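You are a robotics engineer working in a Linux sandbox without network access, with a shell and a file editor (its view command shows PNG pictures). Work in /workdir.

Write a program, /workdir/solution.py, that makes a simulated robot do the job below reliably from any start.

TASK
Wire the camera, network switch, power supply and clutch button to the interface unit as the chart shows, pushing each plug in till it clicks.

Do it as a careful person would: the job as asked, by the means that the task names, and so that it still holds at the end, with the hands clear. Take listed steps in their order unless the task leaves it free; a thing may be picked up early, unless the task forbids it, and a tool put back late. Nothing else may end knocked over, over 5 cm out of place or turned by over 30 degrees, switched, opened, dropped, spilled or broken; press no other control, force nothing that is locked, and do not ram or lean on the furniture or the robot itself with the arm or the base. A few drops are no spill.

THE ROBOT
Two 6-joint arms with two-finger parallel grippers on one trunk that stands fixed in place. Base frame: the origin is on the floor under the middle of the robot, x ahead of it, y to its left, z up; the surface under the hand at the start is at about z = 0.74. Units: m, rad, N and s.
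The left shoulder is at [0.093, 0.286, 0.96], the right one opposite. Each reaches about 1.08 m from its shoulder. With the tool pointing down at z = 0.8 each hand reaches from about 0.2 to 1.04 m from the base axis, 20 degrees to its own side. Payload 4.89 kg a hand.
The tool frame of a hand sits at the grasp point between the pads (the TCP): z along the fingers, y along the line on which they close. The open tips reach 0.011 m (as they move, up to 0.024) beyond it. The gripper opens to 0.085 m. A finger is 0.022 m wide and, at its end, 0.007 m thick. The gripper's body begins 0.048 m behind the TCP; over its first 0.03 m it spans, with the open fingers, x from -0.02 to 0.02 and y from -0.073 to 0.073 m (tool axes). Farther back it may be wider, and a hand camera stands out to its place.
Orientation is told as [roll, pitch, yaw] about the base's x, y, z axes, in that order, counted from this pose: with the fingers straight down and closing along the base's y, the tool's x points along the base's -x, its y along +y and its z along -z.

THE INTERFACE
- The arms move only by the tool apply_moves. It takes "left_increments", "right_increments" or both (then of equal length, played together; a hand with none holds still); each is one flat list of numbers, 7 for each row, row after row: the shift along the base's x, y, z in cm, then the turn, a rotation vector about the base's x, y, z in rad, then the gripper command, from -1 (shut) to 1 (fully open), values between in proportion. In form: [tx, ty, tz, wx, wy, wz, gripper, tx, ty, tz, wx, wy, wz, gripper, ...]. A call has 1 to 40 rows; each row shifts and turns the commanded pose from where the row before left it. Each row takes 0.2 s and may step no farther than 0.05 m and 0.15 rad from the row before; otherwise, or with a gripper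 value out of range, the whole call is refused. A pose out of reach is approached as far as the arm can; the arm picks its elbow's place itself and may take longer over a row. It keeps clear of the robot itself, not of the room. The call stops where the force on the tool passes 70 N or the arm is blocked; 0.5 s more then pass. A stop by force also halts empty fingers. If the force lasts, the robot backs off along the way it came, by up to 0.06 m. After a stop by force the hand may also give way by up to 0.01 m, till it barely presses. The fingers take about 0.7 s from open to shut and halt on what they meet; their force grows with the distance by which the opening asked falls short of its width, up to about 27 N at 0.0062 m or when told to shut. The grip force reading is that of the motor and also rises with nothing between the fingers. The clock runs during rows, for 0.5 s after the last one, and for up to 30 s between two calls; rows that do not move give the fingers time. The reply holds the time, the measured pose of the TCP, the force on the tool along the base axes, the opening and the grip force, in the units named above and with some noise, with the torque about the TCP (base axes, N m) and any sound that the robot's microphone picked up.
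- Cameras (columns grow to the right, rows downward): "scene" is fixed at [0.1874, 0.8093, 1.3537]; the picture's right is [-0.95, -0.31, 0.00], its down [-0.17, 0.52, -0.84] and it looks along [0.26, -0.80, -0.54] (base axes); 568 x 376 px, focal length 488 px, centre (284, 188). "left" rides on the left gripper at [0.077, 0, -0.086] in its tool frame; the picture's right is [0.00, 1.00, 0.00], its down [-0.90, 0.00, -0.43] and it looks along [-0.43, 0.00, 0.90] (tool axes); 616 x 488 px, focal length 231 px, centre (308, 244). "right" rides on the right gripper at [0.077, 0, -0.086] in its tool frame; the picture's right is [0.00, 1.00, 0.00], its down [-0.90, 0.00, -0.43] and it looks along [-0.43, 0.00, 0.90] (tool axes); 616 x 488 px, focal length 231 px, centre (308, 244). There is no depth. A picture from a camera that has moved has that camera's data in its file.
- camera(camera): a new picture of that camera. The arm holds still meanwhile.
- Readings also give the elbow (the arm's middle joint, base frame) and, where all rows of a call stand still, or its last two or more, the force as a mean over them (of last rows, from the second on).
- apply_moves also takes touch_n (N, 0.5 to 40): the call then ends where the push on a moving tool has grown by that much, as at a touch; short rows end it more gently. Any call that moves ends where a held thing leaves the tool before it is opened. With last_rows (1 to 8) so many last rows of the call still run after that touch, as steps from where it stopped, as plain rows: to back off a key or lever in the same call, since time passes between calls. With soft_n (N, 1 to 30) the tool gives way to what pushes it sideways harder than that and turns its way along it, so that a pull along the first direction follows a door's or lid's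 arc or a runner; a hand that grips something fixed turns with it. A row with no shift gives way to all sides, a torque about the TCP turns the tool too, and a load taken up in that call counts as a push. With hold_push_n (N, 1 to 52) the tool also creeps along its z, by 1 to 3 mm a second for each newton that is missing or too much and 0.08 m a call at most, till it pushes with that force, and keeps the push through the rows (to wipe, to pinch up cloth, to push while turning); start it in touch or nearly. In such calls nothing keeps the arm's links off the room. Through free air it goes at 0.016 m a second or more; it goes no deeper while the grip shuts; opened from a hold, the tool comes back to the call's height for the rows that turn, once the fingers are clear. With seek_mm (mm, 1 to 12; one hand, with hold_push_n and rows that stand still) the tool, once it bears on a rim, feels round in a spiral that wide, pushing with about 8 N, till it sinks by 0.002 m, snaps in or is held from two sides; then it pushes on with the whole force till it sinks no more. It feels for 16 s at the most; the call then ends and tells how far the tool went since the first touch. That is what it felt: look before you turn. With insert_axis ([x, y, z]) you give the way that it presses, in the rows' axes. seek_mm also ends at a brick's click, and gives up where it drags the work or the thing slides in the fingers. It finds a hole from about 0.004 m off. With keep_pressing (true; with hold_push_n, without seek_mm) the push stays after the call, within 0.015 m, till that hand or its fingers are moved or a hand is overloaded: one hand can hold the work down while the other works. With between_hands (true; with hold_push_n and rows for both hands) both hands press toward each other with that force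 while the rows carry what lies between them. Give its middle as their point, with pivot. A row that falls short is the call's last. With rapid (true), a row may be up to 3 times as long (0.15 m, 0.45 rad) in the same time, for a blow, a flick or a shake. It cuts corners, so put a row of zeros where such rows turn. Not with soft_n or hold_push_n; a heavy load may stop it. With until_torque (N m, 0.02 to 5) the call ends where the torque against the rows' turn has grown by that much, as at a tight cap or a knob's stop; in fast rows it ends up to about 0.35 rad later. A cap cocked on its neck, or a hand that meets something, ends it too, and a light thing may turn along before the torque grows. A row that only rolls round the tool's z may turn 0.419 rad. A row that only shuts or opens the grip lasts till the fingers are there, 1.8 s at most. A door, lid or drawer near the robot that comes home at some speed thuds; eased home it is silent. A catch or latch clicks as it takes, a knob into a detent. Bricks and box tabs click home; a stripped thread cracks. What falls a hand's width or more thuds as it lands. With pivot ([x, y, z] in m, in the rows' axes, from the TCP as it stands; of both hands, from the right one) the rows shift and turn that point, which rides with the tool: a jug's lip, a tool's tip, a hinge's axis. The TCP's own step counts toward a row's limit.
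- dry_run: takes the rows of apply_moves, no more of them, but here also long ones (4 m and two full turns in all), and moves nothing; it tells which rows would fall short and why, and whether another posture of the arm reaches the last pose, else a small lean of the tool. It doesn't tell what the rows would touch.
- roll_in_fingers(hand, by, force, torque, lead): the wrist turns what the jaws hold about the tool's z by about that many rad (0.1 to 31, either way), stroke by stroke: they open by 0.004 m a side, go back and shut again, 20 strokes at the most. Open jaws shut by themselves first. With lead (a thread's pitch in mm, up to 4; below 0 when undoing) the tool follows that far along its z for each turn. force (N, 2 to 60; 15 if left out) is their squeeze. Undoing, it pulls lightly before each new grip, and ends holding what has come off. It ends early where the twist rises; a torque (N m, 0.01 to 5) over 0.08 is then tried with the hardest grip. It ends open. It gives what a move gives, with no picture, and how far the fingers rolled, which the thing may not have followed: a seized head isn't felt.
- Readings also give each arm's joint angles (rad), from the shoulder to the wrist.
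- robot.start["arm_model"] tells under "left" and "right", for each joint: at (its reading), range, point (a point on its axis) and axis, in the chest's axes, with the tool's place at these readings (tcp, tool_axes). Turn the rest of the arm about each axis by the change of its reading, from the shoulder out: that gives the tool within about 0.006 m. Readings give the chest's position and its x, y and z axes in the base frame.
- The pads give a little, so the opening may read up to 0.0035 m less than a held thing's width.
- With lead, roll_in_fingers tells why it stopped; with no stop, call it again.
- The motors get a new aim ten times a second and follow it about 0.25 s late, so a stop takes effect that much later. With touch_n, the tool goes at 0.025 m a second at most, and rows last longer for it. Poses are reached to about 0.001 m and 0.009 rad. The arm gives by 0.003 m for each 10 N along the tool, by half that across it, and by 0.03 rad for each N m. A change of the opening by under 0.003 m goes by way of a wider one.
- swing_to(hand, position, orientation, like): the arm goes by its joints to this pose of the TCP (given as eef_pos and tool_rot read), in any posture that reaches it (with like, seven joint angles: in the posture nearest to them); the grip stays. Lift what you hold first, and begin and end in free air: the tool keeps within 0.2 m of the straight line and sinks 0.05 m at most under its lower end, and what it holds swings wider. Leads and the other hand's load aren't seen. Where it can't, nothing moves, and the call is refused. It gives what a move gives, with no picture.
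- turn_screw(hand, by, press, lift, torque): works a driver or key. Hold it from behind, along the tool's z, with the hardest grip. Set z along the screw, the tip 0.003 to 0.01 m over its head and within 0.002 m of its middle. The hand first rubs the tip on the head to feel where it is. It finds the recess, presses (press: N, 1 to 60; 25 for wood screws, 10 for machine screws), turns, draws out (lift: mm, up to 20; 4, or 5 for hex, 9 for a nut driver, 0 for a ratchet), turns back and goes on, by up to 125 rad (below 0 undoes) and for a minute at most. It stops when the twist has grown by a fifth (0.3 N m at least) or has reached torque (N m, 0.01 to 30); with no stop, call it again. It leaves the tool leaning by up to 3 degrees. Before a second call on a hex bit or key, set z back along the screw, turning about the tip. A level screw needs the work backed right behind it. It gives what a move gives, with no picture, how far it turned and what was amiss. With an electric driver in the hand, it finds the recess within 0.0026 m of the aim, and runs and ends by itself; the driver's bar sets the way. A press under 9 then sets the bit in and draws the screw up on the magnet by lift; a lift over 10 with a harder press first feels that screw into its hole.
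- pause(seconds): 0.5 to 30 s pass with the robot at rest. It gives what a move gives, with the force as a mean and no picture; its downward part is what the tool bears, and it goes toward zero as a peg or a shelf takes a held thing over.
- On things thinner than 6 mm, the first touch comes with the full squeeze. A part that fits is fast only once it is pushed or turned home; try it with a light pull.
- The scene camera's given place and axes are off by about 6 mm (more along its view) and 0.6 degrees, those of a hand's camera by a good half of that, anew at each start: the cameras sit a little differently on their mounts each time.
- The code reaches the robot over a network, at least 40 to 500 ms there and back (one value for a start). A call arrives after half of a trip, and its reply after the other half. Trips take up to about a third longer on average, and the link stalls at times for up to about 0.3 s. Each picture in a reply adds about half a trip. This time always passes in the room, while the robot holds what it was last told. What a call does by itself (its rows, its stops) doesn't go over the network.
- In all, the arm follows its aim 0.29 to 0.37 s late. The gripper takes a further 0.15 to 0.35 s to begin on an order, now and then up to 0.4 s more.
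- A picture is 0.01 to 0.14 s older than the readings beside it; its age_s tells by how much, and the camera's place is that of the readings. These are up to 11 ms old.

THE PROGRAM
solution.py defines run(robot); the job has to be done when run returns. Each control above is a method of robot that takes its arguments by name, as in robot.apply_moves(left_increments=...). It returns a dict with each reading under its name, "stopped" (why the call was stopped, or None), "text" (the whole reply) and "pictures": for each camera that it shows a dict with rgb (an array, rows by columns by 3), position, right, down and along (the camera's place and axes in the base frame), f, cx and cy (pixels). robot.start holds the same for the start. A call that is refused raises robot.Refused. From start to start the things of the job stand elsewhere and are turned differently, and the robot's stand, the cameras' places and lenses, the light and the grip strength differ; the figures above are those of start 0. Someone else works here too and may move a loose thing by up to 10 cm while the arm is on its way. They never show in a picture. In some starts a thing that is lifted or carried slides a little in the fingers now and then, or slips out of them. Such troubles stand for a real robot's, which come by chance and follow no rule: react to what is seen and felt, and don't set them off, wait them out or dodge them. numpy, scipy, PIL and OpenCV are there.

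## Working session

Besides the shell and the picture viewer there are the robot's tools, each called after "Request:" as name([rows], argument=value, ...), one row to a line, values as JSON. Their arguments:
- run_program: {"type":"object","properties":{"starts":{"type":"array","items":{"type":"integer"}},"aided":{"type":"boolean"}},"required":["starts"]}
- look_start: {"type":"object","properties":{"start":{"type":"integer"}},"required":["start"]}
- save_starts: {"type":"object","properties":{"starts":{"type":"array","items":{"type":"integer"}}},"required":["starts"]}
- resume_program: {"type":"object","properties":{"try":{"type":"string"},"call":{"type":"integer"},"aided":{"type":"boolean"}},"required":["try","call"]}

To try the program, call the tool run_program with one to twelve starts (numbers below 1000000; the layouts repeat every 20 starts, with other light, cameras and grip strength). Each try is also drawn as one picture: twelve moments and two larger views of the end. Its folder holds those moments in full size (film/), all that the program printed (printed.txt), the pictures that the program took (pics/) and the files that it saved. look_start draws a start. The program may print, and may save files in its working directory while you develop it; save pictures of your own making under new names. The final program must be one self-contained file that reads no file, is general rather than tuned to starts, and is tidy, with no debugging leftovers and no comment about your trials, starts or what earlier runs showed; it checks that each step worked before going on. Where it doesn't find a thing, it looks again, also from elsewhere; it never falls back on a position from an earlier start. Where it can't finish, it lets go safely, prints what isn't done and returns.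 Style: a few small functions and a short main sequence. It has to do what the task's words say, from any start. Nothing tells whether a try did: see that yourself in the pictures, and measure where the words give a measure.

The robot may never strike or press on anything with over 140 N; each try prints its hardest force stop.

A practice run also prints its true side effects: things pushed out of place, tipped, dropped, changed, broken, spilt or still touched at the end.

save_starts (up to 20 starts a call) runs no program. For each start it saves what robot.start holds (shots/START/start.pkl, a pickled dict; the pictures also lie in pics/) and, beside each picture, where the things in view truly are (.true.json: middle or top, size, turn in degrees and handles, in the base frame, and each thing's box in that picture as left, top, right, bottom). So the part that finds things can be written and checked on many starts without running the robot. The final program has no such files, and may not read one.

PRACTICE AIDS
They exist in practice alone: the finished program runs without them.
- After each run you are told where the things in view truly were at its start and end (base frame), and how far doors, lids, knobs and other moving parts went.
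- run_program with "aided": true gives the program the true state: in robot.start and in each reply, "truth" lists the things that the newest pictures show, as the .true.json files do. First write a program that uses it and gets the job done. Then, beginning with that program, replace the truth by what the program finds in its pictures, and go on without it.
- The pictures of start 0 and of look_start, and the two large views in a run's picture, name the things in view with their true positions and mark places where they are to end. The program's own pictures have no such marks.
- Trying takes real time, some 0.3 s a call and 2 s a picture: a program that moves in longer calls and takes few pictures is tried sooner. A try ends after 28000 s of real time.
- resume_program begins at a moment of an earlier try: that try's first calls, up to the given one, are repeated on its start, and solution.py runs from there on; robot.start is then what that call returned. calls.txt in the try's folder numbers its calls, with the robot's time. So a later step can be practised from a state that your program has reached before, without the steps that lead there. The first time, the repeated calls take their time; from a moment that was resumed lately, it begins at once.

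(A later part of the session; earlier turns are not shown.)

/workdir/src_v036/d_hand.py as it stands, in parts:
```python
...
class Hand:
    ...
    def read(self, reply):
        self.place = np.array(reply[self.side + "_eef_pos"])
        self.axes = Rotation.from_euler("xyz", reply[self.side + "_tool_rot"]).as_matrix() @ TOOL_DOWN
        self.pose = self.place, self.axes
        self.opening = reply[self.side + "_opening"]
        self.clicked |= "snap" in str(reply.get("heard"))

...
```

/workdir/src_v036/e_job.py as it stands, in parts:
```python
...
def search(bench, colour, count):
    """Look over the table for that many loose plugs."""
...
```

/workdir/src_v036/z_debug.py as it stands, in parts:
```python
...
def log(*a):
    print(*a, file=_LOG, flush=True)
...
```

```bash
cd /workdir && cat src/a_head.py src/d_hand.py
```

```text
"""Wire the camera, network switch, power supply and clutch button to the interface unit.

Each device is joined to the unit's socket of its own colour by the lead of that colour. The sockets are found, and
the hand cameras calibrated, from several views. Then each plug is found on the table, drawn clear of other leads if
need be, gripped, and pushed in till it clicks. A last look makes sure that all eight still sit.
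"""
from functools import cached_property
from itertools import chain, islice, product

import cv2
import numpy as np
from scipy import ndimage
from scipy.optimize import least_squares
from scipy.spatial import cKDTree
from scipy.spatial.transform import Rotation

X, Y, Z = np.eye(3)
TOOL_DOWN = np.diag([-1.0, 1.0, -1.0])
TABLE_Z = 0.74
SOCKET_Z = TABLE_Z + 0.04
APRON = 0.285                     # depth of the table in front of the devices
FRAME_HALF = (0.014, 0.0115)      # a socket's coloured frame, to the middle of its line
UNIT_PITCH = 0.052                # between the sockets of the interface unit
UNIT_ORDER = ("red", "green", "blue", "yellow")     # its sockets, toward +y
DEVICE = {"yellow": "network switch", "blue": "camera", "red": "power supply", "green": "clutch button"}
BODY, RELIEF, THICK = 0.030, 0.010, 0.014           # a plug: lengths of body and strain relief, height
TAIL = 0.045                      # the cable bends from this far behind the front of a plug's body
WIDTH = {"blue": 0.018, "yellow": 0.018, "red": 0.014, "green": 0.014}     # 0.014 wide is round
PIN = {"blue": 0.009, "yellow": 0.013, "red": 0.010, "green": 0.014}       # length of the metal end
LENGTH = {"blue": 0.64, "yellow": 0.515, "red": 0.515, "green": 0.64}      # of the whole lead
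WOOD = np.array([190.0, 145.0, 85.0])               # pictures are balanced to give the table this colour
FINGER_TIP, FINGER_HALF, FINGER_THICK = 0.0235, 0.0115, 0.007     # reach beyond the TCP, half width, thickness
PAD_BACK = 0.018                  # the pads' middle goes this far behind the front of a plug's body
TRAVEL_Z = TABLE_Z + 0.16         # the fingers pass over leads and plugs at this height of the TCP
OTHER = {"left": "right", "right": "left"}
ATTEMPTS, ROUNDS = 10, 4          # goes at one lead in a round, and rounds over all leads

# How far a plug may be from where it is expected: along and about its axes (ahead, left, up).
LYING = np.array([0.005, 0.005, 0.0002, 0.02, 0.01, 0.3])
HELD = np.array([0.002, 0.0005, 0.002, 0.01, 0.15, 0.02])
SEATED = np.array([0.004, 0.001, 0.0003, 0.01, 0.01, 0.03])


def unit(v):
    return v / np.linalg.norm(v)


def wrap(angle):
    return (angle + np.pi) % (2 * np.pi) - np.pi


def heading(yaw):
    return np.stack([np.cos(yaw), np.sin(yaw), np.zeros_like(yaw)], -1)


def turn(rotvec):
    return Rotation.from_rotvec(rotvec).as_matrix()


def tool_axes(yaw=0.0, lean=0.0, roll=0.0):
    """The fingers point down, lean ahead by `lean`, and the hand faces the heading `yaw`."""
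    return turn(yaw * Z) @ turn(roll * X) @ turn(-lean * Y) @ TOOL_DOWN


class View:
    """A picture with its camera; `mount` corrects the camera's place and turn, in its own axes."""

    def __init__(self, picture, mount):
        self.picture = picture
        self.rgb = np.asarray(picture["rgb"], np.float32)
        self.f, self.centre = picture["f"], np.array([picture["cx"], picture["cy"]]) - 0.5
        self.remount(mount)

    def remount(self, mount):
        axes = np.stack([self.picture[k] for k in ("right", "down", "along")], 1)
        self.place = np.asarray(self.picture["position"]) + axes @ mount[:3]
        self.axes = axes @ turn(mount[3:])
        return self

    def project(self, points):
        q = (points - self.place) @ self.axes
        return self.centre + self.f * q[..., :2] / np.maximum(q[..., 2:], 1e-4)

    def sample(self, image, points):
        """The image's values at a two-dimensional array of points in space."""
        uv = self.project(points).astype(np.float32)
        return cv2.remap(image, uv[..., 0], uv[..., 1], cv2.INTER_LINEAR)

    @cached_property
    def balanced(self):
        r, g, b = self.rgb.reshape(-1, 3).T
        wood = self.rgb.reshape(-1, 3)[(r > 60) & (r > 1.1 * g) & (g > 1.2 * b) & (g > 0.65 * r) & (b > 0.3 * r)]
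        return self.rgb * (WOOD / np.median(wood, 0) if len(wood) > 500 else np.ones(3)).astype(np.float32)

    @cached_property
    def masks(self):
        """For each lead, and for bare metal: how surely each pixel shows it, from 0 to 1."""
        r, g, b = np.moveaxis(cv2.GaussianBlur(self.balanced, (0, 0), 0.6), -1, 0)
        scores = {
            "blue": ((b - np.maximum(r, g)) / (b + 20) - 0.04) / 0.16,
            "green": np.minimum(((g - r) / (g + 20) + 0.12) / 0.16, ((g - b) / (g + 20) - 0.12) / 0.12),
            "red": ((r - np.maximum(g, b)) / (r + 20) - 0.38) / 0.14,
            "yellow": np.minimum(np.maximum((g - b) / (g + 20) - 0.51, (g - b) / (g + 50) - 0.38) / 0.14,
                                 (g / (r + 1) - 0.57) / 0.1),
            "metal": np.minimum((np.minimum(g, b) / (np.maximum(r, b) + 1) - 0.6) / 0.15, (g - 50) / 30)}
        return {name: np.clip(score, 0, 1) for name, score in scores.items()}

    def others(self, colour):
        """The mask of all leads but this one."""
        return np.max([self.masks[c] for c in DEVICE if c != colour], 0)

    def tint(self, colour):
        """How far each pixel's colour lies from the table's toward this lead's."""
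        weights = {"blue": (0, -0.59, 1), "green": (-0.76, 1, 0), "red": (0.76, -1, 0), "yellow": (0, 0.59, -1)}
        return self.balanced @ np.float32(weights[colour])

    def strands(self, colour):
        """The lead's mask, made up where its cable is too thin to show its full colour."""
        ridge = cv2.morphologyEx(np.maximum(self.tint(colour), 0), cv2.MORPH_TOPHAT, np.ones((7, 7)))
        return np.maximum(self.masks[colour], np.clip(ridge / 20 - 1.2, 0, 1))

    def not_table(self):
        """The mask of all that a finger must not land on."""
        return np.max([self.masks["metal"], self.balanced.max(-1) < 35, *map(self.strands, DEVICE)], 0)

    def coverage(self, colour):
        """The share of each pixel that the lead covers, judged against what lies on both sides of its edge."""
        level = self.tint(colour)
        mask = self.masks[colour] > 0.5
        inner, outer = ndimage.binary_erosion(mask), ~ndimage.binary_dilation(mask, iterations=2)
        (high, near), (low, _) = ((cv2.blur(level * part, (9, 9)) / (share + 1e-6), share > 0.01)
                                  for part in (inner, outer) for share in [cv2.blur(np.float32(part), (9, 9))])
        edge = np.clip((level - low) / np.maximum(high - low, 10), 0, 1)
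        return np.where(inner | outer | ~near, mask, edge)


def grid(origin, row_axis, rows, column_axis, columns):
    """A two-dimensional array of points on a plane in space."""
    return origin + rows[:, None, None] * row_axis + columns[None, :, None] * column_axis



# ---------------------------------------------------------------- hands

class Hand:
    """One arm. Its poses are asked for as a place and the angles (yaw, lean, roll) of `tool_axes`."""

    def __init__(self, robot, side):
        self.robot, self.side = robot, side
        self.mount, self.angles, self.clicked, self.parked = np.zeros(6), np.zeros(3), False, False
        self.read(robot.start)
        self.width = self.opening
        self.take_pose_as_aim()

    def read(self, reply):
        self.place = np.array(reply[self.side + "_eef_pos"])
        self.axes = Rotation.from_euler("xyz", reply[self.side + "_tool_rot"]).as_matrix() @ TOOL_DOWN
        self.pose = self.place, self.axes
        self.opening = reply[self.side + "_opening"]
        self.clicked |= "snap" in str(reply.get("heard"))

    def take_pose_as_aim(self):
        yaw, roll, pitch = Rotation.from_matrix(self.axes @ TOOL_DOWN).as_euler("ZXY")
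        self.aim, self.angles = self.pose, np.array([self.angles[0] + wrap(yaw - self.angles[0]), -pitch, roll])

    def rows(self, path, step, step_turn):
        """The rows that take the commanded pose through the path's places and angles."""
        (place, axes), angles, rows = self.aim, self.angles, []
        for goal, goal_angles in path:
            start, swing = place, np.subtract(goal_angles, angles)
            count = int(max(np.linalg.norm(goal - start) / step, abs(swing).sum() / step_turn)) + 1
            for share in np.arange(1, count + 1) / count:
                next_place, next_axes = start + share * (goal - start), tool_axes(*(angles + share * swing))
                rows.append([*(next_place - place) * 100, *Rotation.from_matrix(next_axes @ axes.T).as_rotvec()])
                place, axes = next_place, next_axes
            angles = angles + swing
        return rows

    def arguments(self, rows):
        grip = min(self.width / 0.0425 - 1, 1)
        return {self.side + "_increments": [float(value) for row in rows for value in (*row, grip)]}

    def reaches(self, *path):
        """Whether the arm can go through these poses; nothing moves."""
        try:
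            return "fall short" not in self.robot.dry_run(**self.arguments(self.rows(path, 0.3, 0.7)))["text"]
        except self.robot.Refused:
            return False

    def play(self, rows, options):
        """Send the rows; tells whether the commanded pose is now where they end."""
        try:
            reply = self.robot.apply_moves(**self.arguments(rows), **options)
        except self.robot.Refused:
            return False
        self.read(reply)
        return not (reply["stopped"] or "out of reach" in reply["text"] or "hold_push_n" in options)

    def follow(self, path, step=0.04, rest=0, **options):
        """Go through the poses and rest for some rows; tells whether the hand got to the end unstopped."""
        rows, self.parked = self.rows(path, step, min(0.11, 5 * step)) + [[0] * 6] * rest, False
        for first in range(0, len(rows), 40):
            if not self.play(rows[first:first + 40], options):
                self.take_pose_as_aim()
                return False
        self.angles = np.array(path[-1][1], float)
        self.aim = path[-1][0], tool_axes(*self.angles)
        return True

    def move(self, place=None, angles=None, width=None, **options):
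        self.width = self.width if width is None else width
        return self.follow([(self.aim[0] if place is None else place, self.angles if angles is None else angles)],
                           **options)

    def settle(self, place, angles, tolerance):
        """Go to the pose, then take out what the joints' friction leaves of the error."""
        for tries_left in range(6, -1, -1):
            if not self.move(place, angles, step=0.015):
                return False
            error = place - self.place
            twist = Rotation.from_matrix(tool_axes(*angles) @ self.axes.T).as_rotvec()
            twist *= np.linalg.norm(twist) > 0.012
            if not tries_left or (np.linalg.norm(error) < tolerance and not twist.any()):
                return np.linalg.norm(error) < 0.004
            self.aim = place - 0.75 * error, turn(-twist) @ self.aim[1]

    def look(self):
        return View(self.robot.camera(camera=self.side)["pictures"][self.side], self.mount)

    def look_from(self, place, angles, width=None):
        self.move(place, angles, width, rest=2)
        return self.look()

    def let_go(self, width):
        """Open a little and draw the fingers back along themselves."""
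        self.move(width=width, rest=1)
        self.move(self.place - 0.05 * self.axes[:, 2], step=0.015)
        self.rise()

    def rise(self):
        if self.place[2] < TRAVEL_Z - 0.01:
            self.move(np.array([self.place[0] - 0.01, self.place[1], TRAVEL_Z]))

    def park(self):
        """Wait high up at this hand's side, clear of the work and of the other arm."""
        if not self.parked:
            self.rise()
            self.move(np.array([0.42, 0.6 if self.side == "left" else -0.6, 1.05]), (0, 0, 0))
            self.parked = True


class Grip:
    """A way to take hold at `pad`, a point on a plug's axis; the fingertips go `depth` below that point."""

    def __init__(self, pad, angles, width, depth=0.0065):
        self.pad, self.angles, self.width = pad, np.array(angles, float), width
        axes = tool_axes(*angles)
        lowest = abs(axes[2]) @ [FINGER_HALF, width / 2 + FINGER_THICK, FINGER_TIP]
        self.place = pad + axes[:, 2] * (lowest - depth) / axes[2, 2]
        self.pose = self.place, self.angles
        self.above = np.array([*self.place[:2], TRAVEL_Z]), self.angles

    def hand_points(self):
        """Points on the fingers, their linkage, the gripper's body and its camera."""
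        back, half = np.arange(0, 0.2, 0.006), self.width / 2
        half_x = np.interp(back, [0.037, 0.055, 0.085, 0.09], [FINGER_HALF, 0.02, 0.02, 0.045])
        half_y = np.interp(back, [0.035, 0.047, 0.088], [half + FINGER_THICK, half + 0.032, 0.066])
        points = [np.stack([a * half_x, b * half_y, FINGER_TIP - back], 1)
                  for a in (-1, 0, 1) for b in np.linspace(-1, 1, 7)]
        points.append([(x, y, -0.072) for x in (0.06, 0.1) for y in (-0.025, 0, 0.025)])
        return self.place + np.concatenate(points) @ tool_axes(*self.angles).T

    def take(self, hand):
        """Lower the open fingers, slowly at the end, and shut them; fails if they land on something."""
        up = -tool_axes(self.angles[0], 0, self.angles[2])[:, 2]
        if not hand.settle(self.place + 0.022 * up, self.angles, 0.0012):
            return False
        hand.follow([(self.place + height * up, self.angles) for height in np.arange(4, -1, -1) / 1000],
                    step=0.004, touch_n=4)
        if hand.place[2] - self.place[2] > 0.0045:
            return False
        hand.move(width=0, rest=1)
        return True
```

```bash
cd /workdir && ls && ls tries 2>/dev/null | tail -30; cat src/z_debug.py; cat tools/brief.py
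```

```text
build.sh
exp
final.sh
pics
runs
shots
solution.py
solution_v026.py
solution_v033.py
src
src_v012
src_v015
src_v017
src_v018
src_v021
src_v025
src_v026
src_v028
src_v030
src_v032
src_v036
start0
tools
v


# ==== DEBUG
import time, pickle
np.set_printoptions(precision=4, suppress=True, linewidth=200)
_LOG = open('log.txt', 'w'); _T = {'t0': time.time(), 'n': 0, 'time': 0}
def log(*a):
    print(*a, file=_LOG, flush=True)
def check(tag, plug):
    ts = [t for t in (_T.get('truth') or []) if t['name'] == plug.colour + ' plug']
    mid = plug.front + plug.ahead * (PIN[plug.colour] - 0.04) / 2
    txt = f"  ?{tag} {plug.colour} at {np.round(mid,4)} yaw {np.degrees(plug.yaw):.0f} pitch {np.degrees(np.arcsin(plug.ahead[2])):.1f} m {plug.match:.2f}"
    if ts:
        t = min(ts, key=lambda t: np.linalg.norm(t['centre'] - mid))
        txt += f" ERR {np.round((mid - t['centre']) @ turn(plug.yaw*Z) * 1000, 1)} yaw {(np.degrees(plug.yaw) - 90 - t['yaw'] + 180) % 360 - 180:.0f} true tilt {t.get('tilt')} z {t.get('foot_top_z')}"
    log(txt)
def state(bench):
    log('STATE', _T['n'], repr(dict(sockets={k: v.round(5).tolist() for k, v in bench.sockets.items()}, mounts={k: h.mount.round(5).tolist() for k, h in bench.hands.items()}, seated=bench.seated, parked={k: h.parked for k, h in bench.hands.items()})))
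def snap():
    _T['robot'].camera(camera='scene')
def restore(robot, st):
    hands = {side: Hand(robot, side) for side in ("left", "right")}
    for k, h in hands.items():
        h.mount = np.array(st['mounts'][k]); h.parked = st['parked'][k]
    bench = Bench(hands, {k: np.array(v) for k, v in st['sockets'].items()}); bench.seated = set(st['seated'])
    return bench
class _Spy:
    def __init__(s, robot):
        s.robot = robot; s.Refused = robot.Refused
        s.start = robot.start if 'left_eef_pos' in robot.start else robot.pause(seconds=0.5)
    def __getattr__(s, name):
        def call(**kw):
            r = getattr(s.robot, name)(**kw); _T['n'] += 1
            if name == 'camera':
                t = r.get('truth'); _T['truth'] = t['things'] if isinstance(t, dict) else t
                _T['pic'] = _T.get('pic', 0) + 1
                log(f"#{_T['n']} PIC{_T['pic']} {kw['camera']}")
            elif name == 'apply_moves':
                sd = 'left' if 'left_increments' in kw else 'right'
                opts = {k: v for k, v in kw.items() if 'increments' not in k}
                notes = [l[:110] for l in r['text'].split('\n') if l.startswith(('heard', 'stopped', 'the ', sd + ' hand'))]
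                log(f"#{_T['n']} t{r['time_s']:.0f}/{time.time()-_T['t0']:.0f} {sd[0]} n{len(kw[sd+'_increments'])//7}", r[sd+'_eef_pos'], r[sd+'_tool_rot'], 'F', r.get(sd+'_mean force', r[sd+'_contact_force']), 'op', r[sd+'_opening'], opts or '', *notes)
            elif name == 'dry_run' and 'short' in r['text']:
                log(f"#{_T['n']} dry", r['text'][:100].replace('would fall short', ''))
            return r
        return call
_run = run
def run(robot):
    _T['robot'] = _Spy(robot)
    _run(_T['robot'])
def _rays(self, pixels):
    q = (pixels - self.centre) / self.f
    return q @ self.axes[:, :2].T + self.axes[:, 2]
View.rays = _rays
"""one line per colour: B blocked, P pick, ok/x insertion, t tilt, d drag, L lift, R reel, ! failed"""
import sys, re, glob
for d in sorted(glob.glob(f'/workdir/runs/{sys.argv[1]}_start*'), key=lambda d: int(d.split('start')[1])):
    out, pic, col, kind = [], 0, None, 'd'
    for l in open(d + '/log.txt'):
        m = re.search(r'PIC(\d+)', l)
        if m: pic = m.group(1)
        if l.startswith('===== found'):
            w = l.split(); kind = 'd'
            if w[2] != col: col = w[2]; out.append('|' + col[0].upper() + ':')
            if w[3] != w[5]: out.append(f'lost{pic}')
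        elif l.startswith('====='): out.append(('B' if 'BLOCKED' in l else 'Pr' if re.search(r'0\.(2|12) *\]', l) else 'P') + ('u' if 'unit' in l else 'd') + pic); kind = 'd'
        elif l.startswith('-- traced'): kind = 'R' if 'socket' in l else 'L'
        elif l.startswith('-- moved'): out.append(kind + ('' if 'True' in l else '!'))
        elif l.startswith('-- no way'): out.append(kind + '0')
        elif l.startswith('-- tipped'): out.append('TIP' + l.split()[-1][3:])
        elif l.startswith('-- corner'): out.append('COR' + l.split()[-1][3:])
        elif l.startswith('-- regrip'): out.append('rg' + l.split()[2] + ':' + l.split()[-1][3:])
        elif l.startswith('-- reseat'): out.append('RESEAT')
        elif l.startswith('depth'): out.append(('t' if 'tilted' in l else '') + ('ok' if 'snap' in l else 'x'))
        elif l.startswith('#') and ('left the' in l or 'stopped in' in l and 'touch_n' not in l and 'hold_push' not in l): out.append('STOP' + l.split()[0])
        elif l.startswith('#') and 'pop' in l: out.append('POP' + l.split()[0])
        elif l.startswith('#') and 'out of reach' in l: out.append('OOR' + l.split()[0])
        elif l.startswith('inspect') and float(l.split(')')[1].split()[0]) < 0.7: out.append('low' + l.split(')')[1].split()[0])
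    print(d.split('start')[1], ' '.join(out))
```

```bash
cd /workdir && cat src/b_sockets.py src/c_plugs.py; sed -n 258,272p src/e_job.py
```

```text
# ---------------------------------------------------------------- sockets

def frame_colour(rgb, colour):
    """How strongly each pixel has the colour of a socket's frame."""
    r, g, b = np.moveaxis(rgb, -1, 0)
    if colour == "red":
        return r - np.maximum(g, b) - np.maximum(g - b, 0)
    if colour == "green":
        return g - np.maximum(r, b)
    return b - np.maximum(r, g) if colour == "blue" else np.minimum(r, g) - b


def frame_scores(view, colour, xs, ys):
    """For a socket at each x and y (1 mm apart): the contrast of its frame, of which one side may be hidden."""
    image = frame_colour(view.rgb, colour)
    scores = []
    for x in xs:
        face = view.sample(image, grid(x * X + SOCKET_Z * Z, Z, np.arange(-22, 23) * 0.001, Y, ys))
        sides = []
        for axis, size, half in ((0, (21, 3), 11), (1, (3, 17), 14)):
            line = cv2.blur(face, size)
            ridge = line - np.maximum(np.roll(line, 4, axis), np.roll(line, -4, axis))
            ridge = ndimage.maximum_filter1d(ridge, 3, axis)
            sides += [np.roll(ridge, half, axis), np.roll(ridge, -half, axis)]
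        scores.append(np.sort(np.maximum(sides, 0), 0)[:2].mean(0)[18:27].max(0))
    return np.array(scores)


def find_unit(view):
    """Rough places of the four sockets of the interface unit, or None."""
    xs, ys = np.arange(0.38, 0.85, 0.004), view.place[1] + np.arange(-400, 400) * 0.001
    scores = [np.roll(ndimage.maximum_filter1d(frame_scores(view, colour, xs, ys), 5, 1),
                      -round(k * UNIT_PITCH * 1000), 1) for k, colour in enumerate(UNIT_ORDER)]
    scores = np.sqrt(np.clip(scores, 0, 25))
    i, j = np.unravel_index(scores.sum(0).argmax(), scores.shape[1:])
    if np.sort(scores[:, i, j])[1] < 1.7:
        return None
    return {(colour, "unit"): np.array([xs[i], ys[j] + k * UNIT_PITCH, SOCKET_Z])
            for k, colour in enumerate(UNIT_ORDER)}


def find_device(views, colour, unit_socket):
    """Rough place of the other socket of this colour, in line with the unit's; empty if it doesn't show."""
    best, found, xs = 4, {}, unit_socket[0] + np.array([-0.003, 0, 0.003])
    for view in views:
        ys = view.place[1] + np.arange(-120, 120) * 0.001
        scores = ndimage.uniform_filter(frame_scores(view, colour, xs, ys), 3) * (abs(ys - unit_socket[1]) > 0.08)
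        i, j = np.unravel_index(scores.argmax(), scores.shape)
        if scores[i, j] > best:
            best, found = scores[i, j], {(colour, "device"): np.array([xs[i], ys[j], SOCKET_Z])}
    return found


def line_middle(profile, steps, near, reach):
    """Where a bright line crosses the profile within `reach` of `near`, or None."""
    wide = abs(steps - near) < reach + 0.003
    profile, steps = profile[wide], steps[wide]
    peak = np.where(abs(steps - near) < reach, profile, -np.inf).argmax()
    close = abs(steps - steps[peak]) < 0.0035
    floor = max(profile[close][0], profile[close][-1])
    if profile[peak] - floor < 5:
        return None
    weight = np.maximum(profile - floor - 0.3 * (profile[peak] - floor), 0) * close
    return weight @ steps / weight.sum()


def frame_pixel(view, colour, place):
    """The pixel of the middle of the frame near `place`, or None; a lead may hide its lower side."""
    to_camera = view.place - place
    if -to_camera[0] < 0.4 * np.linalg.norm(to_camera) or np.linalg.norm(to_camera) > 0.33:
        return None
    image, steps = frame_colour(view.rgb, colour), np.arange(-120, 121) * 0.0002
    for reach in (0.006, 0.002):
        face = view.sample(image, grid(place, Z, steps, Y, steps))
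        profiles = face[abs(steps) < 0.007].mean(0), face[:, abs(steps) < 0.009].mean(1)
        for profile, half, axis in zip(profiles, FRAME_HALF, (Y, Z)):
            low, high = (line_middle(profile, steps, s * half, reach) for s in (-1, 1))
            if high is None:
                return None
            if low is None or abs(high - low - 2 * half) > 0.0018:
                if axis is Y:
                    return None
                low = high - 2 * half
            place = place + axis * (low + high) / 2
    return view.project(place)


def adjust(views, sockets, mounts):
    """Fit the sockets' places and both cameras' mounts to the views; gives the sockets that were seen well."""
    seen = [(side, view, key, frame_pixel(view.remount(mounts[side]), key[0], place))
            for side, view in views for key, place in sockets.items()]
    seen = [s for s in seen if s[3] is not None]
    first = np.array(list(sockets.values()))

    def unpack(v):
        return dict(zip(mounts, v[:12].reshape(2, 6))), dict(zip(sockets, first + v[12:].reshape(-1, 3)))

    def misfit(v):
        mount, place = unpack(v)
        for side, view in views:
            view.remount(mount[side])
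        pixels = [(view.project(place[key]) - pixel) / 0.25 for _, view, key, pixel in seen]
        heights = np.array([p[2] for p in place.values()])
        return np.concatenate(pixels + [v[:12] / np.tile([0.004] * 3 + [0.008] * 3, 2), v[12:] / 0.03,
                                        (heights - heights.mean()) / 0.0003])

    fit = least_squares(misfit, np.zeros(12 + first.size), loss="soft_l1", x_scale=0.001)
    for old, new in zip((mounts, sockets), unpack(fit.x)):
        old.update(new)
    errors = np.linalg.norm(fit.fun[:2 * len(seen)].reshape(-1, 2), axis=1)
    good = [key for (_, _, key, _), error in zip(seen, errors) if error < 4]
    log('sightings', len(seen), np.sort(errors)[[len(seen) // 2, -2, -1]], [good.count(k) for k in sockets])
    return {key for key in sockets if good.count(key) >= 2}


# ---------------------------------------------------------------- plugs

class Plug:
    """A plug's pose: the middle of its body's front face, and its axes (ahead, left, up) as columns."""

    def __init__(self, colour, front, axes=np.eye(3), view=None):
        self.colour, self.front, self.axes = colour, front, axes
        self.view, self.match = view, 0.0      # the view that it was fitted to, and how well, from 0 to 1
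        self.ahead = axes[:, 0]
        self.middle = front - self.ahead * BODY / 2
        self.tip = front + self.ahead * PIN[colour]
        self.yaw = np.arctan2(self.ahead[1], self.ahead[0])

    def shifted(self, change):
        """The plug moved along its own axes by change[:3] and turned about its middle by change[3:6]."""
        axes = self.axes @ turn(change[3:6])
        return Plug(self.colour, self.middle + self.axes @ change[:3] + axes[:, 0] * BODY / 2, axes)

    def carried(self, old, new):
        """The plug after a hand that holds it went from the pose `old` to `new`."""
        rotation = new[1] @ old[1].T
        return Plug(self.colour, new[0] + rotation @ (self.front - old[0]), rotation @ self.axes)

    def parts(self):
        """Corner points of the body, the strain relief, the metal end and the space of the cable."""
        ring = np.exp(2j * np.pi * np.arange(16) / 16)
        round_plug = WIDTH[self.colour] == THICK
        box = np.array([a * y + 1j * b * z for a in (-1, 1) for b in (-1, 1) for y, z in ((9, 6), (8, 7))]) / 1000
        body = ring * THICK / 2 if round_plug else box
        pin = ring * 0.003 if round_plug else box * 0.65
        shapes = (((0, body), (-BODY, body)),
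                  ((-BODY, ring * 0.004), (-BODY - RELIEF, ring * 0.0027)),
                  ((0, pin), (PIN[self.colour], pin)),
                  ((-BODY - RELIEF, ring * 0.004), (-BODY - 0.03, ring * 0.012)))
        return [self.front + np.concatenate([np.stack([x + 0 * c.real, c.real, c.imag], 1) for x, c in shape])
                @ self.axes.T for shape in shapes]


def depth_inside(corners, pixels):
    """How many pixels deep each pixel lies in the convex hull of the corners; below 0 outside it."""
    hull = corners[cv2.convexHull(np.float32(corners), returnPoints=False).ravel()]
    edges = np.roll(hull, -1, 0) - hull
    normals = edges[:, ::-1] * [-1, 1] / (np.linalg.norm(edges, axis=1, keepdims=True) + 1e-9)
    return (pixels @ normals.T - (hull * normals).sum(1)).min(1)


def outline_pixels(view, plug, cover, margin):
    """The pixels on and round the plug that nothing else may hide, and how much of each has its colour."""
    body, relief, pin, cable = (view.project(part) for part in plug.parts())
    both = np.concatenate([body, relief])
    low = np.clip(both.min(0) - margin, 0, cover.shape[::-1]).astype(int)
    high = np.clip(both.max(0) + margin + 1, 0, cover.shape[::-1]).astype(int)
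    pixels = np.mgrid[low[0]:high[0], low[1]:high[1]].reshape(2, -1).T
    depth = np.maximum(depth_inside(body, pixels), depth_inside(relief, pixels))
    hidden = ndimage.binary_dilation(view.others(plug.colour) > 0.5, iterations=2)[pixels[:, 1], pixels[:, 0]]
    hidden |= (depth_inside(cable, pixels) > 0) & (depth < 1)
    if (view.place - plug.front) @ plug.ahead > 0:
        hidden |= depth_inside(pin, pixels) > -1
    pixels = pixels[(depth > -margin) & ~hidden]
    return pixels.astype(float), cover[pixels[:, 1], pixels[:, 0]]


def fit_plug(view, plug, spread):
    """Move the plug till its outline fits the view; `spread` is how far each of its six ways may be off."""
    cover, change = view.coverage(plug.colour), np.zeros(6)

    def drawn(v):
        body, relief = (depth_inside(view.project(part), pixels) for part in plug.shifted(v).parts()[:2])
        return 0.5 + 0.5 * np.tanh(np.maximum(body, relief) / softness)

    for margin, softness in ((8, 2.0), (4, 0.9)):
        pixels, seen = outline_pixels(view, plug.shifted(change), cover, margin)
        if seen.sum() < 30:
            return Plug(plug.colour, plug.front, plug.axes, view)
        change = least_squares(lambda v: np.concatenate([0.6 * (drawn(v) - seen), v / spread]),
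                               change, x_scale=spread, max_nfev=15, ftol=1e-3).x
    fitted, model = plug.shifted(change), drawn(change)
    fitted.view, fitted.match = view, np.minimum(model, seen).sum() / np.maximum(model, seen).sum()
    return fitted


def plug_templates(colour):
    """Seen from above at 1 mm a pixel, pointing down the rows: weights for the lead's colour and for metal."""
    along, across = np.mgrid[-36:37, -36:37]
    across, half = abs(across), WIDTH[colour] * 500
    zones = (((abs(along) <= 14) & (across < half), 1.0),
             ((along < -16) & (along > -30) & (across < 3), 0.25),
             ((abs(along) <= 14) & (across > half + 3) & (across < half + 8), -0.5),
             ((along < -20) & (along > -28) & (across > 6) & (across < 11), -0.15),
             ((along > 19) & (along < 28) & (across < half), -0.35))
    pin = (along > 16) & (along < 15 + PIN[colour] * 1000) & (across < half - 3)
    return np.float32(sum(zone * weight / zone.sum() for zone, weight in zones)), np.float32(0.25 * pin / pin.sum())


def find_plugs(view, colour, face_x, centre, radius):
    """The plugs of this colour that lie on the table in front of the devices, within `radius` of `centre`."""
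    xs = np.arange(max(centre[0] - radius, face_x - 0.4), min(centre[0] + radius, face_x + 0.03), 0.001)
    ys = centre[1] + np.arange(-radius, radius, 0.001)
    table = grid((TABLE_Z + THICK / 2) * Z, X, xs, Y, ys)
    own, metal = view.sample(view.masks[colour], table), view.sample(view.masks["metal"], table)
    own += 0.4 * view.sample(view.others(colour), table) * ndimage.maximum_filter(own, 9)
    own[xs > face_x] = 0
    templates, scores = plug_templates(colour), []
    for degrees in range(0, 360, 10):
        kernels = (cv2.warpAffine(t, cv2.getRotationMatrix2D((36, 36), degrees, 1), t.shape) for t in templates)
        scores.append(sum(cv2.filter2D(image, -1, kernel, borderType=cv2.BORDER_CONSTANT)
                          for image, kernel in zip((own, metal), kernels)))
    best, angle, plugs = np.max(scores, 0), np.argmax(scores, 0), []
    for _ in range(4):
        i, j = np.unravel_index(best.argmax(), best.shape)
        if best[i, j] < 0.75:
            break
        axes = turn(np.radians(10 * angle[i, j]) * Z)
        plugs.append(fit_plug(view, Plug(colour, table[i, j] + axes[:, 0] * BODY / 2, axes), LYING))
        offset = (table - table[i, j]) @ axes
        best[(abs(offset[..., 0] + 0.005) < 0.033) & (abs(offset[..., 1]) < 0.012)] = 0
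    return [plug for plug in plugs if plug.match > 0.6]


def trace_cable(view, plug, length):
    """Points 6 mm apart along a plug's cable on the table, each with the heading that leads back to the plug."""
    image = np.maximum(view.strands(plug.colour), 0.5 * ndimage.maximum_filter(view.others(plug.colour), 3))
    ray = plug.front - plug.ahead * TAIL - view.place
    point, yaw = view.place + ray * (TABLE_Z + 0.003 - view.place[2]) / ray[2], plug.yaw
    bends, reach, cable = np.linspace(-1.2, 1.2, 49), np.arange(2, 16)[:, None] * 0.001, []
    for _ in range(int(length / 0.006)):
        cable.append((point, yaw))
        scores = view.sample(image, point - heading(yaw + bends)[:, None] * reach).mean(1) - 0.2 * abs(bends)
        if scores.max() < 0.3:
            break
        yaw = yaw + bends[scores.argmax()]
        point = point - 0.006 * heading(yaw)
    return cable


class Clutter:
    """What lies on the table below a camera: points of other leads, and of all that isn't seen to be bare table."""

    def __init__(self, view, colour):
        steps = np.arange(-0.4, 0.4, 0.0015)
        table = grid(np.array([*view.place[:2], TABLE_Z + 0.005]), X, steps, Y, steps)
        self.foreign = table[view.sample(view.others(colour), table) > 0.5]
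        self.things = table[view.sample(1 - view.not_table(), table) < 0.5]

    def hinders(self, grip, held_width, ahead):
        """Whether a finger would land on something, or another lead crosses up to `ahead` of the pads' middle."""
        outer, count = grip.width / 2 + FINGER_THICK + 0.0015, 0
        for points, front, inner in ((self.foreign, ahead, 0), (self.things, FINGER_HALF, held_width / 2 + 0.004)):
            along, across, _ = ((points - grip.pad) @ turn(grip.angles[0] * Z)).T
            beside = (abs(along) < FINGER_HALF + 0.002) & (abs(across) < outer)
            before = (along > 0) & (along < front) & (abs(across) < held_width / 2)
            count += ((beside | before) & (abs(across) >= inner)).sum()
        return count > 3

    def room(self, point):
        """How far the nearest other lead is from this point."""
        return np.linalg.norm(self.foreign - point, axis=1).min(initial=1)
            grip.note = k
            yield grip, list(zip(bench.tethered(colour, path, slack), angles)), []


def pinch(hand, grip):
    """Shut the fingers on a lead, and higher up if it arches off the table; tells whether they hold it."""
    hand.move(*grip.above, grip.width)
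    if not grip.take(hand):
        return False
    if hand.opening < 0.0005:
        hand.move(width=grip.width + 0.006, rest=1)
        hand.move(hand.place + 0.025 * Z, step=0.01)
        hand.move(width=0, rest=1)
    return hand.opening > 0.0005
```

```bash
cd /workdir && ls runs | sed 's/_start.*//' | sort | uniq -c | tail -12; python3 - <<'E'
import glob,re,collections
# in which call did the snap come, and how deep did it end?
res=collections.defaultdict(list)
for d in sorted(glob.glob('runs/03[4-7]_start*')):
    try: L=open(d+'/log.txt').read().split('\n')
    except: continue
    key=None
    for i,l in enumerate(L):
        if l.startswith('===== ('): key=l.split(')')[0][7:]
        if l.startswith('depth') and 'snap' in l:
            # find the snap call
            for j in range(i-1,i-6,-1):
                if 'snap' in L[j] and L[j].startswith('#'):
                    kind='seek' if 'seek_mm' in L[j] else re.search(r"touch_n': (\d+)",L[j]).group(1)
                    dep=float(re.search(r'\[ *(-?[\d.]+)',l).group(1))
                    F=re.search(r'F \[([^\]]*)\]',L[j]).group(1)
                    res[key.split(',')[0],kind].append((dep,d[5:],F))
                    break
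for k,v in sorted(res.items()):
    ds=sorted(x[0] for x in v)
    print(k,len(v),ds[:3],ds[len(ds)//2],ds[-2:])
    if k[1]=='seek':
        for x in v: print('   ',x)
E
```

```text
     12 026
      8 027
      8 028
      6 029
     10 030
      6 031
      6 032
     12 033
      4 034
     12 035
     12 036
     12 037
("'blue'", '15') 1 [0.0061] 0.0061 [0.0061]
("'blue'", '17') 41 [0.0083, 0.0086, 0.0086] 0.0099 [0.0117, 0.0127]
("'blue'", 'seek') 38 [0.0078, 0.0081, 0.0084] 0.01 [0.0114, 0.012]
    (0.0108, '034_start122', '-8.76, -1.31, 0.91')
    (0.0094, '035_start1', '-7.79, 0.94, 0.86')
    (0.0085, '035_start11', '-7.63, -0.88, -0.43')
    (0.0078, '035_start11', '-7.73, -0.28, 0.52')
    (0.0097, '035_start13', '-7.75, 0.16, 1.69')
    (0.0096, '035_start16', '-7.33, 0.44, 1.54')
    (0.01, '035_start18', '-7.19, 0.57, -0.33')
    (0.01, '035_start19', '-8.03, -0.73, 2.17')
    (0.0095, '035_start2', '-7.86, 2.24, -1.35')
    (0.0084, '035_start3', '-7.86, -0.11, 1.27')
    (0.0104, '035_start3', '-7.59, 0.49, -0.03')
    (0.0102, '035_start5', '-8.49, 0.19, 1.17')
    (0.0103, '035_start7', '-7.46, 0.64, 1.8')
    (0.0108, '035_start8', '-7.9, -0.91, 0.0')
    (0.0104, '035_start8', '-7.68, -0.42, 0.49')
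    (0.0107, '035_start9', '-7.72, -0.05, 1.59')
    (0.0107, '035_start9', '-8.04, -0.36, 1.18')
    (0.0097, '036_start202', '-7.55, -0.68, -0.94')
    (0.0092, '036_start203', '-7.64, 1.43, -0.2')
    (0.0098, '036_start204', '-8.38, 0.13, 2.49')
    (0.01, '036_start204', '-7.86, -0.11, 0.88')
    (0.0081, '036_start205', '-7.17, 0.39, 1.61')
    (0.0106, '036_start206', '-7.49, -0.55, 1.01')
    (0.0106, '036_start207', '-8.06, -0.68, 1.45')
    (0.0105, '036_start207', '-7.55, -0.82, 0.73')
    (0.0097, '036_start208', '-7.86, -0.28, 1.01')
    (0.0092, '036_start209', '-7.3, -0.39, 1.42')
    (0.0108, '036_start209', '-8.88, -1.54, 1.23')
    (0.012, '037_start212', '-7.68, -0.06, 1.6')
    (0.009, '037_start215', '-8.93, -0.37, 1.27')
    (0.0092, '037_start215', '-7.67, -0.49, 0.33')
    (0.0094, '037_start217', '-7.63, -0.77, -0.27')
    (0.0099, '037_start217', '-8.34, -0.16, 2.31')
    (0.0109, '037_start218', '-7.59, -0.17, 1.66')
    (0.0098, '037_start221', '-8.04, -0.64, 0.74')
    (0.0114, '037_start226', '-8.6, -0.18, 0.16')
    (0.01, '037_start231', '-8.1, -1.7, 1.66')
    (0.0096, '037_start231', '-7.84, 0.19, 0.9')
("'green'", '15') 3 [0.0127, 0.0128, 0.0133] 0.0128 [0.0128, 0.0133]
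("'green'", '17') 68 [0.0126, 0.0127, 0.0129] 0.0142 [0.0168, 0.018]
("'green'", 'seek') 9 [0.0138, 0.0139, 0.0144] 0.0146 [0.0148, 0.0152]
    (0.0144, '034_start42', '-7.6, 0.77, -0.19')
    (0.0148, '035_start16', '-6.45, 0.92, 2.46')
    (0.0146, '036_start206', '-6.22, -0.47, 0.41')
    (0.0145, '036_start209', '-6.85, 0.17, 0.73')
    (0.0138, '037_start212', '-7.92, -0.08, 2.89')
    (0.0146, '037_start212', '-6.08, 0.3, 1.88')
    (0.0139, '037_start214', '-7.58, 1.75, 1.65')
    (0.0152, '037_start219', '-6.6, -0.99, -0.64')
    (0.0146, '037_start221', '-6.56, 0.27, 1.17')
("'red'", '15') 2 [0.0092, 0.01] 0.01 [0.0092, 0.01]
("'red'", '17') 52 [0.0086, 0.0089, 0.0089] 0.01 [0.0131, 0.0148]
("'red'", 'seek') 26 [0.0089, 0.0093, 0.0093] 0.0103 [0.0117, 0.0121]
    (0.0104, '034_start22', '-8.02, -0.14, 0.52')
    (0.0105, '034_start42', '-8.65, 0.97, 1.81')
    (0.0101, '035_start1', '-7.22, 0.87, 0.73')
    (0.0101, '035_start11', '-7.27, -1.2, 0.11')
    (0.011, '035_start13', '-7.01, 0.8, 1.64')
    (0.01, '035_start19', '-7.15, -0.51, 2.15')
    (0.0098, '035_start2', '-6.78, 0.01, -1.38')
    (0.0103, '035_start2', '-7.98, 1.67, 0.41')
    (0.0111, '035_start3', '-7.49, 1.79, 0.65')
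    (0.0096, '035_start3', '-7.52, 1.17, 1.16')
    (0.0098, '035_start5', '-7.35, 1.61, -0.55')
    (0.0109, '035_start7', '-7.98, 1.54, 1.2')
    (0.01, '035_start7', '-7.95, -0.92, 0.24')
    (0.0093, '035_start8', '-7.26, 0.37, 1.2')
    (0.0095, '035_start9', '-7.78, -0.91, -0.52')
    (0.0121, '036_start200', '-8.98, 0.77, 2.35')
    (0.0117, '036_start200', '-6.94, 2.13, 0.53')
    (0.0093, '036_start207', '-7.97, -0.42, 1.11')
    (0.0107, '036_start211', '-7.07, 0.95, 0.86')
    (0.0109, '037_start213', '-7.73, 1.31, 1.03')
    (0.0107, '037_start221', '-7.01, -0.95, 1.52')
    (0.0103, '037_start221', '-7.55, -1.0, 1.19')
    (0.0089, '037_start222', '-7.81, -0.25, 0.94')
    (0.0111, '037_start226', '-8.04, -0.31, 1.88')
    (0.0105, '037_start226', '-7.35, 0.48, 0.81')
    (0.0097, '037_start231', '-7.25, -0.02, 1.3')
("'yellow'", '15') 2 [0.01, 0.0138] 0.0138 [0.01, 0.0138]
("'yellow'", '17') 51 [0.011, 0.0115, 0.0117] 0.013 [0.0146, 0.0147]
("'yellow'", 'seek') 27 [0.0116, 0.0117, 0.012] 0.0133 [0.0148, 0.0152]
    (0.0131, '034_start122', '-8.78, -3.51, 0.67')
    (0.0133, '034_start2', '-6.87, -0.49, 1.11')
    (0.0135, '035_start1', '-6.89, -0.09, 0.76')
    (0.0131, '035_start1', '-6.34, 0.96, 1.36')
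    (0.0125, '035_start11', '-6.64, 0.55, 0.75')
    (0.0148, '035_start13', '-8.72, 0.19, 1.23')
    (0.0129, '035_start16', '-6.82, -0.46, 2.43')
    (0.0133, '035_start19', '-6.94, 0.78, -0.6')
    (0.0126, '035_start2', '-6.9, -0.46, 2.48')
    (0.0127, '035_start2', '-6.68, -0.58, 1.93')
    (0.0134, '035_start7', '-6.62, 1.2, 0.54')
    (0.0133, '036_start200', '-6.49, 0.1, 1.18')
    (0.0144, '036_start201', '-8.58, 0.02, 1.72')
    (0.0116, '036_start205', '-7.94, 0.74, 0.03')
    (0.0147, '036_start206', '-6.95, -0.75, 0.87')
    (0.0136, '036_start210', '-6.54, -0.14, 0.94')
    (0.0133, '036_start211', '-8.22, -0.9, 1.1')
    (0.014, '037_start213', '-6.8, 0.37, 1.08')
    (0.0138, '037_start214', '-9.98, 0.17, 0.3')
    (0.0138, '037_start214', '-6.8, -0.99, 1.95')
    (0.012, '037_start215', '-9.03, -0.4, 1.2')
    (0.0117, '037_start215', '-6.69, -0.67, 1.03')
    (0.0152, '037_start216', '-10.17, 0.17, 1.02')
    (0.0131, '037_start217', '-8.45, 1.32, 1.81')
    (0.0132, '037_start219', '-7.62, -0.81, 2.46')
    (0.0144, '037_start221', '-9.64, -0.34, 1.29')
    (0.0124, '037_start231', '-9.16, -0.14, 2.4')
```

```bash
cd /workdir && grep -n -A22 "===== ('green', 'unit')" runs/037_start214/log.txt | cut -c1-260 | tail -40; grep -n inspect runs/037_start214/log.txt
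```

```text
411:===== ('green', 'unit') ('left', array([-1.9614,  0.1   ,  0.    ]))
412-#279 t585/1099 l n21 [0.5416, -0.0528, 0.8962] [0.002, -0.103, -1.972] F [0.1, 0.3, 0.0] op 0.025 
413-#280 t587/1101 l n5 [0.5449, -0.0521, 0.8126] [0.002, -0.103, -1.972] F [0.24, -0.59, -0.28] op 0.025 
414-#281 PIC62 left
415-  ?close green at [ 0.5354 -0.0609  0.747 ] yaw -113 pitch -0.1 m 0.93 ERR [ 0.6 -1.5 -1. ] yaw 0 true tilt 85 z [0.738, 0.758]
416-#282 t588/1104 l n2 [0.5425, -0.0518, 0.7851] [0.002, -0.103, -1.981] F [-0.4, 0.1, 0.0] op 0.025 
417-#283 t589/1106 l n1 [0.5384, -0.0538, 0.785] [0.002, -0.101, -1.967] F [-0.4, -0.6, 0.4] op 0.025 
418-#284 t590/1107 l n1 [0.5381, -0.0539, 0.7865] [0.002, -0.103, -1.965] F [-0.2, 0.4, 0.1] op 0.025 
419-#285 t593/1109 l n9 [0.5375, -0.0544, 0.7649] [0.002, -0.103, -1.965] F [0.2, 1.0, -0.2] op 0.025 {'touch_n': 4}
420-#286 t595/1112 l n2 [0.5375, -0.0544, 0.7652] [0.002, -0.101, -1.965] F [-0.24, 0.26, 0.6] op 0.014 
421- 0.014
422-#287 t597/1118 l n4 [0.5363, -0.0533, 0.7933] [0.002, -0.103, -1.965] F [0.2, 0.8, 0.0] op 0.0134 
423-#288 t602/1135 l n19 [0.5995, -0.0265, 0.8405] [-0.005, -0.099, 0.0] F [0.1, -0.1, 0.4] op 0.014 
424-#289 t603/1141 l n3 [0.6, -0.0269, 0.7902] [-0.005, -0.099, 0.0] F [-0.1, 0.1, -0.3] op 0.014 
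425-#290 PIC63 left
426-  ?carried green at [ 0.6068 -0.027   0.7719] yaw -0 pitch -0.1 m 0.00 ERR [ 0.8  0.  -1.1] yaw 1 true tilt 86 z [0.764, 0.782]
427-  ?fit green at [ 0.6065 -0.0268  0.772 ] yaw 1 pitch -3.4 m 0.92 ERR [ 0.5  0.2 -1. ] yaw 2 true tilt 86 z [0.764, 0.782]
428-slip [-0.0004  0.0005 -0.0015] 0.05845511765556145
429-#291 t605/1147 l n2 [0.625, -0.0264, 0.7982] [-0.007, -0.1, 0.0] F [0.1, -0.9, 0.1] op 0.014 
430-#292 t606/1149 l n1 [0.626, -0.0267, 0.7989] [-0.007, -0.1, 0.0] F [-0.2, 0.5, -0.7] op 0.0137 
431-#293 t608/1157 l n6 [0.6361, -0.0259, 0.7991] [-0.005, -0.1, 0.0] F [-3.1, 0.9, 1.4] op 0.0137 {'touch_n': 6}
432-#294 t610/1164 l n9 [0.6444, -0.0263, 0.7989] [0.002, -0.099, 0.002] F [4.4, -0.1, -0.8] op 0.0137 {'touch_n': 17} stopped in row 8 (left hand): the force on the tool changed by as much as was asked; the commanded pose now li
433-#295 t612/1169 l n4 [0.6447, -0.0264, 0.7991] [0.007, -0.089, 0.002] F [-7.58, 1.75, 1.65] op 0.0137 {'hold_push_n': 18, 'seek_mm': 5, 'insert_axis': [1, 0, 0]} the left tool went since the first touch: [0.0003, 0.0, 0.0002] heard: snap stopped in row 4 (l
477:inspect ('red', 'device') 0.89 [0.5977 0.0903 0.0055]
478:inspect ('green', 'device') 0.88 [ 1.1024 -0.0633 -0.0067]
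481:inspect ('red', 'unit') 0.9 [ 0.7669 -0.113   0.0068]
482:inspect ('green', 'unit') 0.9 [-1.4775  0.1027 -0.0009]
483:inspect ('blue', 'unit') 0.88 [1.1696 0.0484 0.0075]
484:inspect ('yellow', 'unit') 0.89 [-0.0008  0.7796  0.0189]
488:inspect ('yellow', 'device') 0.89 [-0.1983 -0.352   0.0086]
489:inspect ('blue', 'device') 0.87 [-0.2888  0.1157 -0.0072]
```

```bash
cd /workdir && python3 - <<'E'
import glob,re,collections,numpy as np
res=collections.defaultdict(list)
for d in sorted(glob.glob('runs/0[2-3]*_start*')):
    try: L=open(d+'/log.txt').read().split('\n')
    except: continue
    for l in L:
        m=re.match(r"inspect \('(\w+)', '(\w+)'\) ([\d.]+) \[ *(-?[\d.e+-]+)",l)
        if m and float(m.group(3))>0.6: res[m.group(1),m.group(2)].append((float(m.group(4)),d[5:],float(m.group(3))))
for k,v in sorted(res.items()):
    v.sort(); a=np.array([x[0] for x in v])
    print(k,len(v),np.percentile(a,[5,50,95]).round(1),v[:4])
E
ls runs/037_start214; cat runs/037_start214/printed.txt | head
```

```text
('blue', 'device') 121 [-0.9  0.2  1.2] [(-1.9813, '024_start19', 0.73), (-1.2088, '037_start226', 0.89), (-1.1094, '028_start51', 0.86), (-1.1057, '025_start52', 0.88)]
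('blue', 'unit') 121 [-0.6  0.4  1.1] [(-1.3936, '036_start211', 0.89), (-1.3673, '021_start32', 0.85), (-1.3205, '028_start51', 0.89), (-1.2793, '029_start60', 0.87)]
('green', 'device') 105 [0.2 1.  1.7] [(-0.6229, '029_start60', 0.87), (-0.3363, '029_start60', 0.86), (-0.0921, '036_start202', 0.88), (0.0, '027_start71', 0.87)]
('green', 'unit') 102 [-0.   1.   1.6] [(-3.6526, '029_start65', 0.91), (-1.4775, '037_start214', 0.9), (-0.6394, '025_start48', 0.9), (-0.3522, '036_start209', 0.88)]
('red', 'device') 120 [-0.3  0.2  0.8] [(-1.1247, '029_start60', 0.89), (-1.0887, '029_start60', 0.89), (-0.493, '021_start26', 0.92), (-0.3863, '031_start73', 0.9)]
('red', 'unit') 124 [-0.7  0.8  1.4] [(-1.6935, '031_start79', 0.91), (-1.678, '031_start65', 0.89), (-1.5354, '031_start60', 0.9), (-1.4685, '028_start91', 0.91)]
('yellow', 'device') 126 [-1.3 -0.4  0.1] [(-2.0749, '029_start66', 0.91), (-1.5185, '024_start11', 0.89), (-1.5125, '037_start212', 0.89), (-1.4518, '021_start32', 0.9)]
('yellow', 'unit') 128 [-2.1 -0.3  0.4] [(-2.9329, '031_start60', 0.88), (-2.7071, '031_start73', 0.9), (-2.6651, '029_start60', 0.89), (-2.6268, '031_start64', 0.9)]
calls.txt
film
film.png
log.txt
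pics
printed.txt
solution.py
```

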